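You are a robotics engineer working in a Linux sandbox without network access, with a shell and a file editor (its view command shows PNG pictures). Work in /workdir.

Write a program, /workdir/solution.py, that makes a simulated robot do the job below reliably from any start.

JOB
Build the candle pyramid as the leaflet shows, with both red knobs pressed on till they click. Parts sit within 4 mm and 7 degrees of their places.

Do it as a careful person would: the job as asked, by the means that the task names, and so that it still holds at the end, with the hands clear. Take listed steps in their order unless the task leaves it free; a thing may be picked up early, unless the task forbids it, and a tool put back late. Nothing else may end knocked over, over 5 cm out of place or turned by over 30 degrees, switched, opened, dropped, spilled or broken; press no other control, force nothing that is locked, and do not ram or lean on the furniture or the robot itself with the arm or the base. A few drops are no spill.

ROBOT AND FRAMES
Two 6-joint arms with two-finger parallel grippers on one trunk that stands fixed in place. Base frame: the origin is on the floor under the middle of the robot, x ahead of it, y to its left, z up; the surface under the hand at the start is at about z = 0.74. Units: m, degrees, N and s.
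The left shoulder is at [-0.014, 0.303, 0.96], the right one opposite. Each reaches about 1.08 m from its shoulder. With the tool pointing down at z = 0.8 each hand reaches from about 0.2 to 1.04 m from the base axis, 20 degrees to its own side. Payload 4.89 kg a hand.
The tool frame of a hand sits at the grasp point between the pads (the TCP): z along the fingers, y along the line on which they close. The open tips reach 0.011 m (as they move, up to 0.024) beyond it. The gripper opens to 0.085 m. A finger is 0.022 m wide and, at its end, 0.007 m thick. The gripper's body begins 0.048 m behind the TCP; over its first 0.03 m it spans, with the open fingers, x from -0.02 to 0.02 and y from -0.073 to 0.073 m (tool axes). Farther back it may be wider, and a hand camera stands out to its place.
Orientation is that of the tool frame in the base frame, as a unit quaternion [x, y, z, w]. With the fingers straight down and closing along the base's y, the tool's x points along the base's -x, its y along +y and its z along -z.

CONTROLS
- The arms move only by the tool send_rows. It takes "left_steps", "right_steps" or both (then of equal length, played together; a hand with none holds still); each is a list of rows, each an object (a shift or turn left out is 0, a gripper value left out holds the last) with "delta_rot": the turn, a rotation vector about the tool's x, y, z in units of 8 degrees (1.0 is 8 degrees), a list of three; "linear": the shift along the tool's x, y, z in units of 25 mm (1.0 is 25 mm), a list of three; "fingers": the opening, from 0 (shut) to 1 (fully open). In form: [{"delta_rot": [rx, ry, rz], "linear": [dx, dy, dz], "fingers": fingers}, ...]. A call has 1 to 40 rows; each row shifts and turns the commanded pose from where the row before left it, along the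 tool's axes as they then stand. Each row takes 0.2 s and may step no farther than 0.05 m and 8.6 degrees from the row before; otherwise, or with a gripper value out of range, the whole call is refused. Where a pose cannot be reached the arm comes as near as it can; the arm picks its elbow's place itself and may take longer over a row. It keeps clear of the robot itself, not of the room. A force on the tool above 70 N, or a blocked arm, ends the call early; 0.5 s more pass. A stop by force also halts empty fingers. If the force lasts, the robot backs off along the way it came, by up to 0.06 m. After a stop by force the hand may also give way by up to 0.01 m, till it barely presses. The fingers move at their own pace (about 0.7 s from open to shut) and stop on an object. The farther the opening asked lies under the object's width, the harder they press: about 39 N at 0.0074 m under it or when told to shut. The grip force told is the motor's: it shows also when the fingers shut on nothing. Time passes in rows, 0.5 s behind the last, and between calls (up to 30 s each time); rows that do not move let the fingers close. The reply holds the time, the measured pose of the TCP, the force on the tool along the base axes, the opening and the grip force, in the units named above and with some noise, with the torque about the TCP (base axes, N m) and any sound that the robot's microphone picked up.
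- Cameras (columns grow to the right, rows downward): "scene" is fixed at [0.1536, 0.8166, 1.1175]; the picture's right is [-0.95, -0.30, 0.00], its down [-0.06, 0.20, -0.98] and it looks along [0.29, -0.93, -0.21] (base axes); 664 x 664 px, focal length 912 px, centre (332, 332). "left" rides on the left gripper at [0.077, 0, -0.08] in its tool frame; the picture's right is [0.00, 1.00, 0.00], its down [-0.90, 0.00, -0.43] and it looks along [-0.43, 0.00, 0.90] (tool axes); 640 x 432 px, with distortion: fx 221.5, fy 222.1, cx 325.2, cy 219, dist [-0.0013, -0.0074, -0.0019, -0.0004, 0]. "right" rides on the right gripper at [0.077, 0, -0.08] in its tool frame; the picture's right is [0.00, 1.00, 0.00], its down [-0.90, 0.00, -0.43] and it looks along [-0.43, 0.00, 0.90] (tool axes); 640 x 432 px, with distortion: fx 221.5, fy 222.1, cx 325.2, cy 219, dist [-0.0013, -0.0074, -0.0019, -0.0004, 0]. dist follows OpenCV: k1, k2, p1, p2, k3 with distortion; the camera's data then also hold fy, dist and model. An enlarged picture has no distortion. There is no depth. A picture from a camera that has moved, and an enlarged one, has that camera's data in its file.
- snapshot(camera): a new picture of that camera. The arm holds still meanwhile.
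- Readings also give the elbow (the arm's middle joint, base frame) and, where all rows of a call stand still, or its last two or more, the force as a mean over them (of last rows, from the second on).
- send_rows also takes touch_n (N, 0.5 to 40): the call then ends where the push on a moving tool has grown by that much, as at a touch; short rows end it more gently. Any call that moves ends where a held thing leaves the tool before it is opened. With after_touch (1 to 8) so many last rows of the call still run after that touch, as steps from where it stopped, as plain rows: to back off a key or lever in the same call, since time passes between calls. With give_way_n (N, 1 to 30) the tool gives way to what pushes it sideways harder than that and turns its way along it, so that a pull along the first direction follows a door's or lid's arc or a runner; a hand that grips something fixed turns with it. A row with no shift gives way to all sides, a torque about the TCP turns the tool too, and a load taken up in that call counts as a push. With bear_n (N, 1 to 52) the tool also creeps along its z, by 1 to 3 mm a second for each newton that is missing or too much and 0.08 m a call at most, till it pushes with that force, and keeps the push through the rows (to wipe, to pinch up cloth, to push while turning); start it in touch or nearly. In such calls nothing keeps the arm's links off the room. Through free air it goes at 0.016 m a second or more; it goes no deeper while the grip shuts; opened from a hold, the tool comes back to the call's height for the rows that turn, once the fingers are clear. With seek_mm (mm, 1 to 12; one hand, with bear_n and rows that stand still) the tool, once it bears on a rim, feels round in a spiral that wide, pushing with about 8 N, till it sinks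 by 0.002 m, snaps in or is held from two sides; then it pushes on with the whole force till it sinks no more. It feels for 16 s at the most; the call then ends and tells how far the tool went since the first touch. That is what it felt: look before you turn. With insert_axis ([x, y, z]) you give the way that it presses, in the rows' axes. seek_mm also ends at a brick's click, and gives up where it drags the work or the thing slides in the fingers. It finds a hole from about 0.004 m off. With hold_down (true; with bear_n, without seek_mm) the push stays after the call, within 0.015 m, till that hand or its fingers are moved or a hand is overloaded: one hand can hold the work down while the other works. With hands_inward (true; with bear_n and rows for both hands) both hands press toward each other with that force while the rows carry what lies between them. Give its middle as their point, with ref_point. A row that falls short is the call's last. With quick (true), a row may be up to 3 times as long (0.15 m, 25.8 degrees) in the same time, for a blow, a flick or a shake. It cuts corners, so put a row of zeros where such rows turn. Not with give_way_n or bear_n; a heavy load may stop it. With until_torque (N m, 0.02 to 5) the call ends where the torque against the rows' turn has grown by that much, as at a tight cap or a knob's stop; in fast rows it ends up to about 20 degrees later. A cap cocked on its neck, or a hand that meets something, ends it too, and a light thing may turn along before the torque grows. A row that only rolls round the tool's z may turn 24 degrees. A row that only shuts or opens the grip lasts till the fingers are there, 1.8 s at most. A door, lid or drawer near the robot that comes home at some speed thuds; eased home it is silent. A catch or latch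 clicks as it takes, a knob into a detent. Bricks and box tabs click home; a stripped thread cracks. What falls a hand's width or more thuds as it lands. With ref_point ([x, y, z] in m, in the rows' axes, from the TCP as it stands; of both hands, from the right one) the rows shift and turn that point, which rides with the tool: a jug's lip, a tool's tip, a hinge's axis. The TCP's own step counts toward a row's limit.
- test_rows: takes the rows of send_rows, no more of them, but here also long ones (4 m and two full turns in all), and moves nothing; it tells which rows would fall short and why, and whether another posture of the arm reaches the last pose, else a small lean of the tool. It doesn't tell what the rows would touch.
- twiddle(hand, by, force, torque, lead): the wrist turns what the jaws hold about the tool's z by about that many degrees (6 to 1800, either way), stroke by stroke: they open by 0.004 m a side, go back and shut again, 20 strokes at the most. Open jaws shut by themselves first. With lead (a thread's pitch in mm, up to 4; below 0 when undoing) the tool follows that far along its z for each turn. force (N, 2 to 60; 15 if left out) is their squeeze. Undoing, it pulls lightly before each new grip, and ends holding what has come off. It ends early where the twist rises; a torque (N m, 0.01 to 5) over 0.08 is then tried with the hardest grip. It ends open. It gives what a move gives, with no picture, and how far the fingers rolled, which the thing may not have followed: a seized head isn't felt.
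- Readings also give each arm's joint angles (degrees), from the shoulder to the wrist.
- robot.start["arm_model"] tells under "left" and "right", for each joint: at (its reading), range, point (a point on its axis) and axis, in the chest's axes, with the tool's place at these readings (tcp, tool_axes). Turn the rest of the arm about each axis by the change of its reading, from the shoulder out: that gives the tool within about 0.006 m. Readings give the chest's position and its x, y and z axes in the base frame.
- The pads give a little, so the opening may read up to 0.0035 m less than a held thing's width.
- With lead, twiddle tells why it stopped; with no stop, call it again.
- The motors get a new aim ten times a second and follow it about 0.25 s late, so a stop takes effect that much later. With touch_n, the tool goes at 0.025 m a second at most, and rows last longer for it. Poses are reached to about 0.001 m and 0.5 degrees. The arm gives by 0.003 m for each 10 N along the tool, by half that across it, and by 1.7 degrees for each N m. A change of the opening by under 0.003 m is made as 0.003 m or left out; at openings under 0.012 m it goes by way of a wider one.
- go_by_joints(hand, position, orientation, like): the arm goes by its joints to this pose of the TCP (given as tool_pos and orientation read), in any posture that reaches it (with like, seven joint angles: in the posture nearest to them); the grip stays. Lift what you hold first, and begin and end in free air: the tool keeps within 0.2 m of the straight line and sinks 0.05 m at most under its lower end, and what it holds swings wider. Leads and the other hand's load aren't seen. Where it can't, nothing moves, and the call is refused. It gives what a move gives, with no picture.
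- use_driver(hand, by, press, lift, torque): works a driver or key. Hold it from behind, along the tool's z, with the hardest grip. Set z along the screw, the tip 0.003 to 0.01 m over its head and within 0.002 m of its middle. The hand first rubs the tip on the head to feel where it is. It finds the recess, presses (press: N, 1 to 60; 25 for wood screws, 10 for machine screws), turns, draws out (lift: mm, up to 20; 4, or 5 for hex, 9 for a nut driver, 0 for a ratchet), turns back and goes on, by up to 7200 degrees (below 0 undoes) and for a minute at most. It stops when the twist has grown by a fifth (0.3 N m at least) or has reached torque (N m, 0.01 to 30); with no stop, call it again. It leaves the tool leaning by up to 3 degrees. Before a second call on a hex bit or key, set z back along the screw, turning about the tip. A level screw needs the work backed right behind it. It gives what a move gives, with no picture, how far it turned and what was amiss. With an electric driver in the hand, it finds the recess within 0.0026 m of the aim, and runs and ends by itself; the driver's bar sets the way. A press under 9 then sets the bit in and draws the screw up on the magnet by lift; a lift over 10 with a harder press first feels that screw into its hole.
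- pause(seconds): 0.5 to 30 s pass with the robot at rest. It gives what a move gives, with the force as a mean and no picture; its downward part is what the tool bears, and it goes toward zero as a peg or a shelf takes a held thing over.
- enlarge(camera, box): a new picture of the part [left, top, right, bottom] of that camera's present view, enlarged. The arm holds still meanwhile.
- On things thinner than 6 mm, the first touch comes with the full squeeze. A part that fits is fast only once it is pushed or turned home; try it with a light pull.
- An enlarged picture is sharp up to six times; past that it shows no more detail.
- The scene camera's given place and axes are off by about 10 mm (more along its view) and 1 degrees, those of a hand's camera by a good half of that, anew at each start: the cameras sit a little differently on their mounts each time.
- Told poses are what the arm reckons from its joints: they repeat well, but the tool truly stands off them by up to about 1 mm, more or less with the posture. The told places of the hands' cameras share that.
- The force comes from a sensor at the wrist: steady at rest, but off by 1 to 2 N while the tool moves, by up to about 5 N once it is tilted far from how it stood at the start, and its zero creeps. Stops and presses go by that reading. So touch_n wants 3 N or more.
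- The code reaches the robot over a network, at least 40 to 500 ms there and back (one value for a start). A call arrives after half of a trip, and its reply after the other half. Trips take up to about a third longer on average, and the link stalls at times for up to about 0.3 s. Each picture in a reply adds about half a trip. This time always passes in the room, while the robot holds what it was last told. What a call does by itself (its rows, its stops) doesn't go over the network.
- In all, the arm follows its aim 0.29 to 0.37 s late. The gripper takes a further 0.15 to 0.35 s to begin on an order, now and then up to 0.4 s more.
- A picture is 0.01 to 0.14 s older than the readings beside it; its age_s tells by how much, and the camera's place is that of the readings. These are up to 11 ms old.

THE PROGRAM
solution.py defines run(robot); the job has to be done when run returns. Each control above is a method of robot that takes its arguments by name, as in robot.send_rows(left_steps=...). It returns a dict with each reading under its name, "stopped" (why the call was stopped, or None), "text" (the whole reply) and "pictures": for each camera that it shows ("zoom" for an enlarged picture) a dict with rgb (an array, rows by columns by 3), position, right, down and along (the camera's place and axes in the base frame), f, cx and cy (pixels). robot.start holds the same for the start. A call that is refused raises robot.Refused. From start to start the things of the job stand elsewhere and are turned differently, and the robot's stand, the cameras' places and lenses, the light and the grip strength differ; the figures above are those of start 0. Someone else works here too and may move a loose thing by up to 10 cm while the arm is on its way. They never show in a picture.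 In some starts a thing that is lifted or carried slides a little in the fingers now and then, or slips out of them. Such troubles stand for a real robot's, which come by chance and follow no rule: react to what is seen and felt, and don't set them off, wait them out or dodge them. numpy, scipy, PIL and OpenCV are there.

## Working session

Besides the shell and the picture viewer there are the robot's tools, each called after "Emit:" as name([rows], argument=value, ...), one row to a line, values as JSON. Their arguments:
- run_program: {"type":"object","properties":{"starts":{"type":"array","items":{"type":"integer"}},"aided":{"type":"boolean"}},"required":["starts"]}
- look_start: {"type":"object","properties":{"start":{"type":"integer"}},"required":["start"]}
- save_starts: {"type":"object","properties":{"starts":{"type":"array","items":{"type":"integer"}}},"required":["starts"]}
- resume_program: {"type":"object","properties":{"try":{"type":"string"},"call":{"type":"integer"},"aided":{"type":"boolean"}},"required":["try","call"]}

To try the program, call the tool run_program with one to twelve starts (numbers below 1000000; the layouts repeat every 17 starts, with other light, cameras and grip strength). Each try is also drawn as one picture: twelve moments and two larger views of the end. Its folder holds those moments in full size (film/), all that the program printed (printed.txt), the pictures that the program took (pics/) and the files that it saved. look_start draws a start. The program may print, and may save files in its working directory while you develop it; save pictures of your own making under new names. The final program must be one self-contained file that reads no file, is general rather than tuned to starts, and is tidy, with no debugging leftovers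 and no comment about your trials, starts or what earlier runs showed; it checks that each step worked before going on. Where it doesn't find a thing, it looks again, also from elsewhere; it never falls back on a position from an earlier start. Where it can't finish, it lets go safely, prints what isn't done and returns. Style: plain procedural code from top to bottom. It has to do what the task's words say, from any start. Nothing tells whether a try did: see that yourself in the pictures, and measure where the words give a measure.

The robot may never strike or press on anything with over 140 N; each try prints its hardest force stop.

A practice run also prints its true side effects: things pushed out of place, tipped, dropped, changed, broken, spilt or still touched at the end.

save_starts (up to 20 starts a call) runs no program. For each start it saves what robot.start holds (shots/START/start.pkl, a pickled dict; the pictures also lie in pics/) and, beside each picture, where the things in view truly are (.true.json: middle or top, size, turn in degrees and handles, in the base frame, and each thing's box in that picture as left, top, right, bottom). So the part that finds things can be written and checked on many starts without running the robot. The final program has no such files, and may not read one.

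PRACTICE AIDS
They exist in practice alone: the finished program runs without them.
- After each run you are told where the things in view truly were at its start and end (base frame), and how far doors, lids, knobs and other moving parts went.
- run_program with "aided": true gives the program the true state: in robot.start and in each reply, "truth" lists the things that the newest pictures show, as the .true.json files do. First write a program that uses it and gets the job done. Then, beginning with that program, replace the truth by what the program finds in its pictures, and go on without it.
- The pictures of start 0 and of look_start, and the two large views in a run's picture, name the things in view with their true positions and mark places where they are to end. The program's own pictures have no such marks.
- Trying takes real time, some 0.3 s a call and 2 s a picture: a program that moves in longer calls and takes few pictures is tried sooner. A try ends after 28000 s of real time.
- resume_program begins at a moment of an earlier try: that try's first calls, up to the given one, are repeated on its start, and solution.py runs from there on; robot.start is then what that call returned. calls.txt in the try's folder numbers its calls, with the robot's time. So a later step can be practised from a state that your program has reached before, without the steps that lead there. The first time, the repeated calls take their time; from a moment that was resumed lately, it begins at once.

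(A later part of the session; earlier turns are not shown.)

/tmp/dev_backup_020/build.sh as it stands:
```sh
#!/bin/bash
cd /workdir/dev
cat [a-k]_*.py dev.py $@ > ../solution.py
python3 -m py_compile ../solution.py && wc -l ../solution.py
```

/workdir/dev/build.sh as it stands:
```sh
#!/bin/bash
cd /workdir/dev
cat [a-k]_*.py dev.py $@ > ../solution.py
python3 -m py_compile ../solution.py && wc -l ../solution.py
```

```bash
cd /workdir && mkdir -p bak/050 && cp dev/*.py dev/*.sh bak/050/ && cd dev && ./build.sh && wc -l [a-k]_*.py && cat i_hands.py
```

```text
1926 ../solution.py
  104 a_head.py
  173 b_shapes.py
  175 c_arm.py
  167 d_see.py
  325 e_find.py
  242 f_plan.py
  108 g_start.py
   99 h_work.py
  213 i_hands.py
  272 j_build.py
 1878 total


# ---------------------------------------------------------------- taking and placing

def seize(robot, part, plan):
    """Comes down round a part and shuts the fingers on it."""
    hand, kind = plan['hand'], part['kind']
    fly(robot, hand, raised(plan['pick'], plan['rise']), width=opening(kind))
    touched = go(robot, hand, plan['pick'], step=0.005, rest=1, touch_n=6)
    short = (reading[hand]['pose'] - plan['pick'])[2, 3]
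    if touched: log('  down', touched, (reading[hand]['pose'] - plan['pick'])[:3, 3] / MM, reading[hand]['force'])
    if short < 0.003:
        settle(robot, hand, raised(plan['pick'], short + 0.0005 if touched else 0))
        offset = carry(inv(reading[hand]['pose']), plan['pick'][:3, 3]) * [1, 0, 1]
        width = set_fingers(robot, hand, 0)
        log('  shut', width / MM, reading[hand]['force'], (reading[hand]['pose'] - plan['pick'])[:3, 3] / MM)
        if abs(width - GRIP[kind][3] * MM) < 0.003:
            part.update(hand=hand, grip=shifted(plan['grip'], offset), turned=plan['turned'], floor=0, came_from=part['pose'])
            return
        set_fingers(robot, hand, opening(kind))
    raise Trouble(f'the fingers did not get round the {kind}')


def push(hand, idle):
    """How hard the tool presses down; idle is what the force read in free air."""
    return reading[hand]['force'][2] - idle


def hover(robot, part, seat, depth):
    """Holds a part still just over a seat so deep; gives what the upward force reads in free air."""
    hand, goal = part['hand'], seat @ inv(part['grip'])
    go(robot, hand, raised(goal, max(depth + 0.003, (command[hand] - goal)[2, 3])), step=0.02)
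    settle(robot, hand, raised(goal, depth + 0.003))
    return push(hand, 0)


def lower(robot, part, seat, idle):
    """Brings the held part down toward a seat till it touches; tells how far short of it it ended."""
    touched = go(robot, part['hand'], raised(seat @ inv(part['grip']), -0.003), step=0.002, rest=2, touch_n=7)
    log('  lower', (part['pose'] - seat)[:3, 3] / MM, reading[part['hand']]['force'], touched, heard())
    unload(robot, part['hand'], idle)
    return (part['pose'] - seat)[2, 3]


def twist_ends(part, seat, most):
    """How far, up to so many degrees, there is room to turn the held part either way in its seat."""
    hand, tree = part['hand'], obstacles()
    balls = hand_balls(round(reading[hand]['width'], 3))

    def roomy(angle):
        tool = raised(spun(seat, angle) @ inv(part['grip']), 0.002)
        return reachable(hand, tool, -0.003) and gaps(hand, tool, balls, tree).min() > 0.001
    return [next((angle for angle in sign * np.arange(most, 0, -4) if roomy(angle)), 0) for sign in (1, -1)]


def twist(robot, part, seat, start, end):
    """Moves the held part from one height and turn over its seat to another; tells how far short of the seat it ends."""
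    poses = [spun(raised(seat, height), angle) @ inv(part['grip']) for height, angle in np.linspace(start, end, 4)[1:]]
    send(robot, part['hand'], poses, rest=1)
    return (part['pose'] - seat)[2, 3]


def dip(robot, part, seat, depth, idle):
    """Works a figure's peg into its hole till its foot barely touches the turntable, and tells whether it does.

    The turntable tips if it is borne on, and a figure that is jolted or dropped may jump out of its hole.
    """
    hand, step, jams = part['hand'], 0.001, 0
    state = (command[hand] @ part['grip'] - seat)[2, 3], 0
    for angle in twist_ends(part, seat, 8) * 14:
        start, state = state, (state[0] - step, angle)
        short = twist(robot, part, seat, start, state)
        touching = push(hand, idle) > 1.8
        twists.append((round(short / MM, 1), round(push(hand, idle), 1), truly()))
        step, jams = 0 if touching else min(short, 0.0006 if abs(short - depth) < 0.002 else 0.0011), jams + touching
        if jams > 3 or short < (0.0015 if touching else 0.0005):
            break
    log('  dip', (part['pose'] - seat)[:3, 3] / MM, ' '.join(':'.join(map(str, t)) for t in twists)); twists.clear()
    return short < 0.0015


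def twist_in(robot, part, seat, depth, idle):
    """Works the held part down into a snug seat with a twist to and fro, so that it cannot stick and jolt the figures."""
    states = zip(np.arange(depth + 0.003, -0.007, -0.0012), itertools.chain([0], itertools.cycle(twist_ends(part, seat, 12))))
    for start, end in itertools.pairwise(states):
        short = twist(robot, part, seat, start, end)
        twists.append((round(short / MM), round(push(part['hand'], idle))))
        if push(part['hand'], idle) > (13 if 0.0012 < short < depth - 0.0012 else 5):
            break
    log('  twist', (part['pose'] - seat)[:3, 3] / MM, ' '.join(f'{a}:{b}' for a, b in twists), twist_ends(part, seat, 12)); twists.clear()
    unload(robot, part['hand'], idle)


def unload(robot, hand, idle):
    """Draws the tool up slowly till it no longer presses."""
    for _ in range(5):
        if push(hand, idle) < 2.5:
            break
        go(robot, hand, raised(command[hand], push(hand, idle) * 0.0003), step=0.002, rest=2)


def press(robot, hand, way, force):
    """Pushes down a little at a time, till the tool has gone this far, bears with this force or something clicks."""
    idle, end = push(hand, 0), reading[hand]['pose'][2, 3] - way
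    for _ in range(24):
        if push(hand, idle) > force or reading[hand]['pose'][2, 3] + push(hand, idle) * 0.0001 < end or clicked():
            break
        go(robot, hand, raised(command[hand], -0.002), step=0.001, rest=2, touch_n=25)
    log('   pressed', push(hand, idle), (reading[hand]['pose'][2, 3] - end) / MM, reading[hand]['force'][:2], sounds)
    unload(robot, hand, idle)


def clicked():
    return any('snap' in sound or 'click' in sound for sound in sounds)


def insert(robot, part, seat, depth):
    """Puts the held part into a seat, feeling round for the hole if it lands on the rim; tells whether it went in."""
    hand, kind = part['hand'], part['kind']
    on_turntable = kind in FIGURES and apart(seat, world['base']) < 0.05
    ahead = unit(((seat - world['base'])[:3, 3] if on_turntable else np.cross(Z, command[hand][:3, 1])) * [1, 1, 0])
    sounds.clear()
    for forth, aside in ((0, 0), (1.5, 0), (-1.5, 0), (0, 1.5), (0, -1.5), (3, 0), (-3, 0)):
        # The turntable slides away from a peg that comes down on the inner rim of a hole, but tips under one on the outer.
        aim = shifted(seat, ((forth - 0.3 * on_turntable) * ahead + aside * np.cross(ahead, Z)) * MM)
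        idle = hover(robot, part, aim, depth)
        if on_turntable:
            if dip(robot, part, aim, depth, idle):
                return True
        elif kind in ('candle', 'pillar') and depth:
            twist_in(robot, part, aim, depth, idle)
        else:
            short = lower(robot, part, aim, idle)
            if kind in TIGHT and 0.0022 < short < depth - 0.0015:
                press(robot, hand, short, 28)
        if not on_turntable and (part['pose'] - aim)[2, 3] < max(depth - 0.003, 0.003):
            return True
        go(robot, hand, raised(command[hand], 0.006), step=0.0005 if on_turntable else 0.002)
        measure_grip(robot, hand, part)
    return False


def let_go(robot, part):
    """Opens the fingers and draws them up clear of the part."""
    hand, kind = part.pop('hand'), part['kind']
    set_fingers(robot, hand, max(opening(kind), reading[hand]['width'] + 0.012))
    go(robot, hand, within_reach(hand, raised(command[hand], rise_for(kind, part['pose'], command[hand]))), step=0.01)


def set_down(robot, part, rests):
    """Puts the held part down outside the pyramid, in the first of these poses that there is a way to."""
    hand, kind = part['hand'], part['kind']
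    for rest in rests:
        depth = SUNK[kind] * MM if kind in SUNK and tilt(rest) < 8 else 0
        if fly_to_any(robot, hand, [within_reach(hand, raised(rest @ inv(part['grip']), depth + 0.025))]):
            break
    else:
        raise Trouble(f'there is no way to put the {kind} down')
    measure_grip(robot, hand, part)
    if not insert(robot, part, rest, depth):
        lower(robot, part, rest, hover(robot, part, rest, depth))
    let_go(robot, part)
    part.update(loose_part(kind, part['pose']))


def put_back(robot, part):
    """Puts the held part back where it came from, or else on a clear spot of the table."""
    tree, cloth = obstacles(), cKDTree(world['cloth'])
    rests = [part['came_from']] + [spun(rest, a) for rest in resting_places(part) for a in range(0, 360, 30)]
    rests = (rest for rest in rests if placing_risk(part['hand'], part['kind'], part['grip'], rest, 0, 0.005, tree, cloth) < np.inf)
    set_down(robot, part, itertools.chain(itertools.islice(rests, 12), [part['came_from']]))


def push_home(robot, hand, part):
    """Presses on the top of a seated part with the shut finger tips."""
    top, tree, balls = carry(part['pose'], (TIGHT[part['kind']] * MM + 0.008) * Z), obstacles(part), hand_balls(0.0)
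    yaw = heading(top - shoulder[hand])
    poses = [frame(top, pointing(yaw, lean, roll)) @ frame(-finger_reach(0) * Z) for lean in (0, 10, 20, 30) for roll in range(-150, 151, 30)]
    poses = [pose for pose in poses if reachable(hand, pose) and gaps(hand, raised(pose, -0.016), balls, tree).min() > 0.002]
    if not poses:
        raise Trouble(f"there is no room to press the {part['kind']} home")
    above = min(poses, key=lambda pose: posture_change(hand, pose) + 10 * angle_between(pose[:3, 2], -Z))
    set_fingers(robot, hand, 0)
    fly(robot, hand, raised(above, 0.02))
    settle(robot, hand, above)
    sounds.clear()
    go(robot, hand, raised(above, -0.012), step=0.002, rest=1, touch_n=5)
    log('   tips', (reading[hand]['pose'] - above)[:3, 3] / MM, sounds)
    press(robot, hand, 0.012, 52 if part['kind'] == 'knob' else 42)
    part.update(pressed=part['pressed'] + 1, clicked=part['clicked'] or clicked())
    go(robot, hand, raised(above, 0.02), step=0.01)
    set_fingers(robot, hand, 0.06)


def retreat(robot, hand):
    """Draws a hand straight up out of the work; a load is kept low."""
    command[hand] = reading[hand]['pose']
    if not held(hand) and reading[hand]['width'] > 0.003 and reading[hand]['squeeze'] > 8:
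        set_fingers(robot, hand, reading[hand]['width'] + 0.012)
    above = [raised(command[hand], rise) for rise in np.arange(0.02 if held(hand) else 0.98 - command[hand][2, 3], 0, -0.02)]
    above = [pose for pose in above if apart(off_wall(hand, pose), within_reach(hand, pose)) < 0.005]
    if above:
        go(robot, hand, within_reach(hand, above[0]), step=0.005, touch_n=20)
    if not held(hand) and abs(reading[hand]['width'] - 0.06) > 0.01:
        set_fingers(robot, hand, 0.06)


def free_hand(robot, hand):
    """Takes a hand out of the work, and puts down what it holds."""
    retreat(robot, hand)
    if held(hand):
        put_back(robot, held(hand))
        retreat(robot, hand)
```

```bash
cd /workdir/dev && cat j_build.py
```

```text
# ---------------------------------------------------------------- building

# The seats in the leaflet's order: what goes there, what it goes into or onto, its place (on the turntable, or else on
# the base) and how deep it goes (mm).
SEATS = [(('turntable',), 'base', (0, 0, -8), 10),
         *[(FIGURES, 'turntable', (x, y, 12), 7) for x, y in NICHES],
         *[(('candle',), 'base', (x, y, -11), 12.4) for x, y in CUPS],
         *[(('pillar',), 'base', (x, y, -10), 10) for x, y in POSTS],
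         (('spindle',), 'turntable', (0, 0, 19), 20),
         (('beam',), 'pillar', (0, 0, 100), 22),
         *[(('knob',), 'pillar', (x, y, 112), 10) for x, y in POSTS],
         (('wheel',), 'spindle', (0, 0, 137), 14)]
# The parts that may need a push, with the height of their tops (mm).
TIGHT = {'candle': 63, 'pillar': 132, 'spindle': 140, 'knob': 21}


def open_seats():
    return [seat for seat in SEATS if all(part['seat'] != seat for part in built())]


def pose_of(seat):
    _, host, spot, _ = seat
    pose = built(host)[0]['pose'] if host == 'turntable' and built(host) else raised(world['base'], -0.008 * (host == 'turntable'))
    return frame(carry(pose, np.multiply(spot, MM)), turn(Z, heading(pose[:3, 0])))


def home_of(part):
    """The pose in its seat that is nearest to a part's present one."""
    seat = pose_of(part['seat'])
    off = heading(part['pose'][:3, 0]) - heading(seat[:3, 0])
    return spun(seat, off - wrap(off, PERIOD[part['kind']]) if part['kind'] in PERIOD else off)


def errors_of(part):
    """How far a part's middle is beside and above its place (mm), and how far the part is turned from it (degrees)."""
    home, middle = home_of(part), middle_of(part['kind'])
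    x, y, z = (carry(part['pose'], middle) - carry(home, middle)) / MM
    return np.hypot(x, y), z, np.degrees(Rotation.from_matrix((inv(home) @ part['pose'])[:3, :3]).magnitude())


def sits_well(part):
    aside, above, turned = errors_of(part)
    return aside < 2.7 and abs(above) < 2.5 and turned < 4.5


def measure_seat(robot, hand, near, seat):
    """Looks at what a seat is in or on, and gives the seat's pose."""
    host, depth, target = seat[1], seat[3] * MM, pose_of(seat)
    if host == 'base':
        measure_base(robot, hand, near, target[:3, 3] + depth * Z)
        return pose_of(seat)
    if host == 'turntable':
        if not inspect(robot, hand, near, built(host)[0], 1.5):
            raise Trouble('the turntable is not where it was')
        return pose_of(seat)
    rods = built('pillar') if seat[0] == ('beam',) else [min(built(host), key=lambda rod: apart(rod['pose'], target))]
    tops = [measure_top(robot, hand, near, rod) for rod in rods]
    off = wrap(heading(tops[0] - tops[1]) - heading(target[:3, 0]), 180) if len(tops) == 2 else 0
    return spun(frame(np.mean(tops, 0) - depth * Z, target[:3, :3]), off)


def line_up(robot, part, seat):
    """Carries the held part over its seat and measures both; gives the stages of the way in as poses and depths, and the turn."""
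    hand, kind, depth = part['hand'], part['kind'], seat[3] * MM
    for _ in range(3):
        turned = choose_turn(part, pose_of(seat), depth)
        over = within_reach(hand, raised(spun(pose_of(seat), turned) @ inv(part['grip']), depth + (0.05 if kind == 'beam' else 0.02)))
        fly(robot, hand, over)
        target = spun(measure_seat(robot, hand, over, seat), turned)
        stages = [(target, depth)]
        if kind == 'beam':
            stages.insert(0, (frame(measure_top(robot, hand, over, built('spindle')[0]) - 0.010 * Z, target[:3, :3]), 0.010))
        fly(robot, hand, over)
        if not measure_grip(robot, hand, part):
            raise Trouble(f'the {kind} cannot be made out in the fingers')
        if placing_risk(hand, kind, part['grip'], target, depth, 0.005, obstacles(), cKDTree(world['cloth'])) < np.inf:
            return stages, turned
    raise Trouble(f'there is no room to put the {kind} in')


def place(robot, part, seat):
    """Puts the held part into its seat and lets go."""
    for _ in range(2):
        stages, turned = line_up(robot, part, seat)
        if all(insert(robot, part, *stage) for stage in stages):
            break
    else:
        raise Trouble(f"the {part['kind']} does not go in")
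    target, depth = stages[-1]
    part.update(seat=seat, floor=target[2, 3] + depth * (part['kind'] in SUNK), clicked=clicked(), pressed=0, righted=0)
    let_go(robot, part)
    part['pose'] = spun(target, -turned)


def straighten(robot, hand, part):
    """Grips a part that is askew in its seat and sets it right."""
    plan, floor, home = choose_grasp(part, part['pose'], 0, hands=[hand]), part['floor'], home_of(part)
    part['righted'] += 1
    if not plan:
        return
    seize(robot, part, plan)
    part['floor'] = floor
    measure_grip(robot, hand, part)
    seat, idle = part.pop('seat'), push(hand, 0)
    go(robot, hand, raised(home @ inv(part['grip']), max(0, (part['pose'] - home)[2, 3])), step=0.002, rest=2, touch_n=15)
    if part['kind'] in FIGURES:
        dip(robot, part, home, seat[3] * MM, idle)
    else:
        lower(robot, part, home, idle)
    let_go(robot, part)
    part.update(seat=seat, pose=home)


def follow_turntable(part):
    """Keeps the turntable and the figures on it together, after one of them has been measured."""
    if part['kind'] in FIGURES:
        turntable, spot = built('turntable')[0], part['seat'][2]
        x, y, z = carry(inv(turntable['pose']), part['pose'][:3, 3]) / MM
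        off = wrap(heading((x, y)) - heading(spot))
        if 5 < abs(off) < 60 and abs(np.hypot(x, y) - np.hypot(*spot[:2])) < 3 and abs(z - spot[2]) < 2.5 + 0.2 * min(tilt(part['pose']), 20):
            turntable['pose'] = spun(turntable['pose'], off)
    for figure in built(*FIGURES):
        if figure is not part:
            figure['pose'] = home_of(figure)


def secure(robot, hand, part):
    """Looks how a part sits in its seat, and presses it home or sets it right as long as there is need and hope."""
    kind = part['kind']
    while True:
        near = command[hand] if apart(command[hand], part['pose']) < 0.05 else lookout(hand, part)
        there = inspect(robot, hand, near, part, 2)
        if kind in ('turntable', *FIGURES):
            follow_turntable(part)
        aside, above, turned = errors_of(part)
        log('  seated', kind, there, aside, above, turned, part['clicked'])
        if not there or apart(part['pose'], home_of(part)) > 0.005 or above > part['seat'][3] - 1 or tilt(part['pose']) > 20:
            del part['seat']
            raise Trouble(f'the {kind} is not in its seat')
        if kind in TIGHT and aside < 2.7 and part['pressed'] < 2 and (above > 2 or kind == 'knob' and not part['clicked']):
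            push_home(robot, hand, part)
        elif not sits_well(part) and part['righted'] < 3:
            straighten(robot, hand, part)
        else:
            return


def review(robot):
    """Looks at all that is built from three sides, and sees to the parts that do not sit well."""
    hand = min(HANDS, key=lambda hand: np.linalg.norm(world['base'][:3, 3] - shoulder[hand]))
    make_room(robot, hand)
    views = list(round_base(robot, hand, ((-90, 0, 0.26, 0), (0, 20, 0.28, 0), (90, 0, 0.26, 0))))
    views = [dict(view, near=depth_map(view, built())) for view in views]
    pose, share = fit(slabs()[0], views, (2, 2, 1, 0.15, 0.15, 1))
    log('review', [v['n'] for v in views], share, (pose - world['base'])[:3, 3] / MM)
    if share < 0.4:
        raise Trouble('the base is not where it was')
    move_base(pose)
    for part in built('wheel') or sorted(built(), key=lambda part: (part['kind'] not in FIGURES, SEATS.index(part['seat']))):
        others = [thing for thing in parts if thing is not part]
        pose, share = refit(part, [dict(view, near=depth_map(view, others)) for view in views], 2)
        log('  review', part['kind'], share, np.array(errors_of(dict(part, pose=pose))))
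        if share < 0.45 or not sits_well(dict(part, pose=pose)) or part['kind'] == 'knob' and not (part['clicked'] or part['pressed'] > 1):
            try:
                secure(robot, hand, part)
            except Trouble:
                if 'seat' in part:
                    raise


def choose_way(part, seat):
    """The plan for a part, and the resting place that it leads to if the part has to be gripped anew."""
    target, depth = pose_of(seat), seat[3] * MM
    plan = choose_grasp(part, target, depth)
    if plan and plan['cost'] < 3.4:
        return None, plan
    rest, relay = choose_relay(part, target, depth, plan['cost'] + 0.5 if plan else np.inf)
    return (rest, relay) if relay else (None, plan)


def fetch(robot, seat):
    """Takes the part that is easiest to get for a seat; gives it, and the place to lay it if it must be gripped anew."""
    def ease(part):
        plan = choose_grasp(part, pose_of(seat), seat[3] * MM)
        return plan['cost'] if plan else np.inf
    choice = [part for part in parts if part['kind'] in seat[0] and 'seat' not in part]
    if not choice:
        raise Trouble(f"no {' or '.join(seat[0])} was found")
    part, looked = min(choice, key=ease), []
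    while True:
        rest, plan = choose_way(part, seat)
        hand = plan['hand'] if plan else min(HANDS, key=lambda hand: np.linalg.norm(part['pose'][:3, 3] - shoulder[hand]))
        log(part['kind'], seat[2], hand, plan and ('slant', plan['slant'], 'firm', round(plan['firm'], 1), 'cost', round(plan['cost'], 2)), 'relay' * (rest is not None))
        make_room(robot, hand)
        if hand in looked:
            break
        looked.append(hand)
        if abs(reading[hand]['width'] - 0.06) > 0.01:
            set_fingers(robot, hand, 0.06)
        near = within_reach(hand, raised(plan['pick'], plan['rise'] + 0.01)) if plan else lookout(hand, part)
        if not inspect(robot, hand, near, part, 4):
            mistaken.append(part)
            raise Trouble(f"the {part['kind']} is not where it was")
    if not plan:
        raise Trouble(f"the {part['kind']} cannot be taken")
    failed.append((part['kind'], hand, plan['pick']))
    seize(robot, part, plan)
    go(robot, hand, raised(plan['pick'], plan['rise']), step=0.008)
    return part, rest


def fill(robot, seat):
    """Does the next step toward filling a seat."""
    part, rest = fetch(robot, seat)
    hand = part['hand']
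    if rest is not None:
        set_down(robot, part, [spun(rest, part['turned'])])
    else:
        place(robot, part, seat)
        for placed in [part] + [figure for figure in built(*FIGURES) if figure is not part and part['kind'] in FIGURES]:
            secure(robot, hand, placed)
    failed.pop()
    if world.pop('thud', False):
        raise Trouble('something was heard to fall')


def take_stock(robot, attempt):
    """Frees both hands, checks what is built, and finds all other parts."""
    for hand in HANDS:
        free_hand(robot, hand)
    world.pop('thud', None)
    views = survey(robot, attempt)
    if built():
        review(robot)
    parts[:] = built()
    hiding = [part for part in built() if part['kind'] != 'turntable']
    find_all([dict(view, near=np.minimum(view['near'], depth_map(view, hiding))) for view in views])


def finish(robot):
    """Puts down what a hand still holds, and takes both hands clear."""
    for hand in HANDS:
        try:
            free_hand(robot, hand)
            park(robot, hand)
        except (Trouble, robot.Refused) as trouble:
            print(f'The {hand} hand could not be put away: {trouble}.')


def run(robot):
    wake(robot)
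    setbacks = []
    while len(setbacks) < 20 and setbacks.count(len(built())) < 6:
        try:
            take_stock(robot, len(setbacks))
            while open_seats():
                checkpoint()
                if open_seats()[0][0] in (('spindle',), ('wheel',)):
                    review(robot)
                fill(robot, open_seats()[0])
            break
        except (Trouble, robot.Refused) as trouble:
            log('TROUBLE', trouble)
            print(f'Setback: {trouble}.')
            setbacks.append(len(built()))
    finish(robot)
    undone = [' or '.join(seat[0]) + ' not in place' for seat in open_seats()]
    undone += [part['kind'] + ' askew' for part in built() if not sits_well(part)]
    undone += ['no click heard from a knob' for part in built('knob') if not part['clicked']]
    print('Not done: ' + ', '.join(undone) + '.' if undone else 'The pyramid is built.')
```

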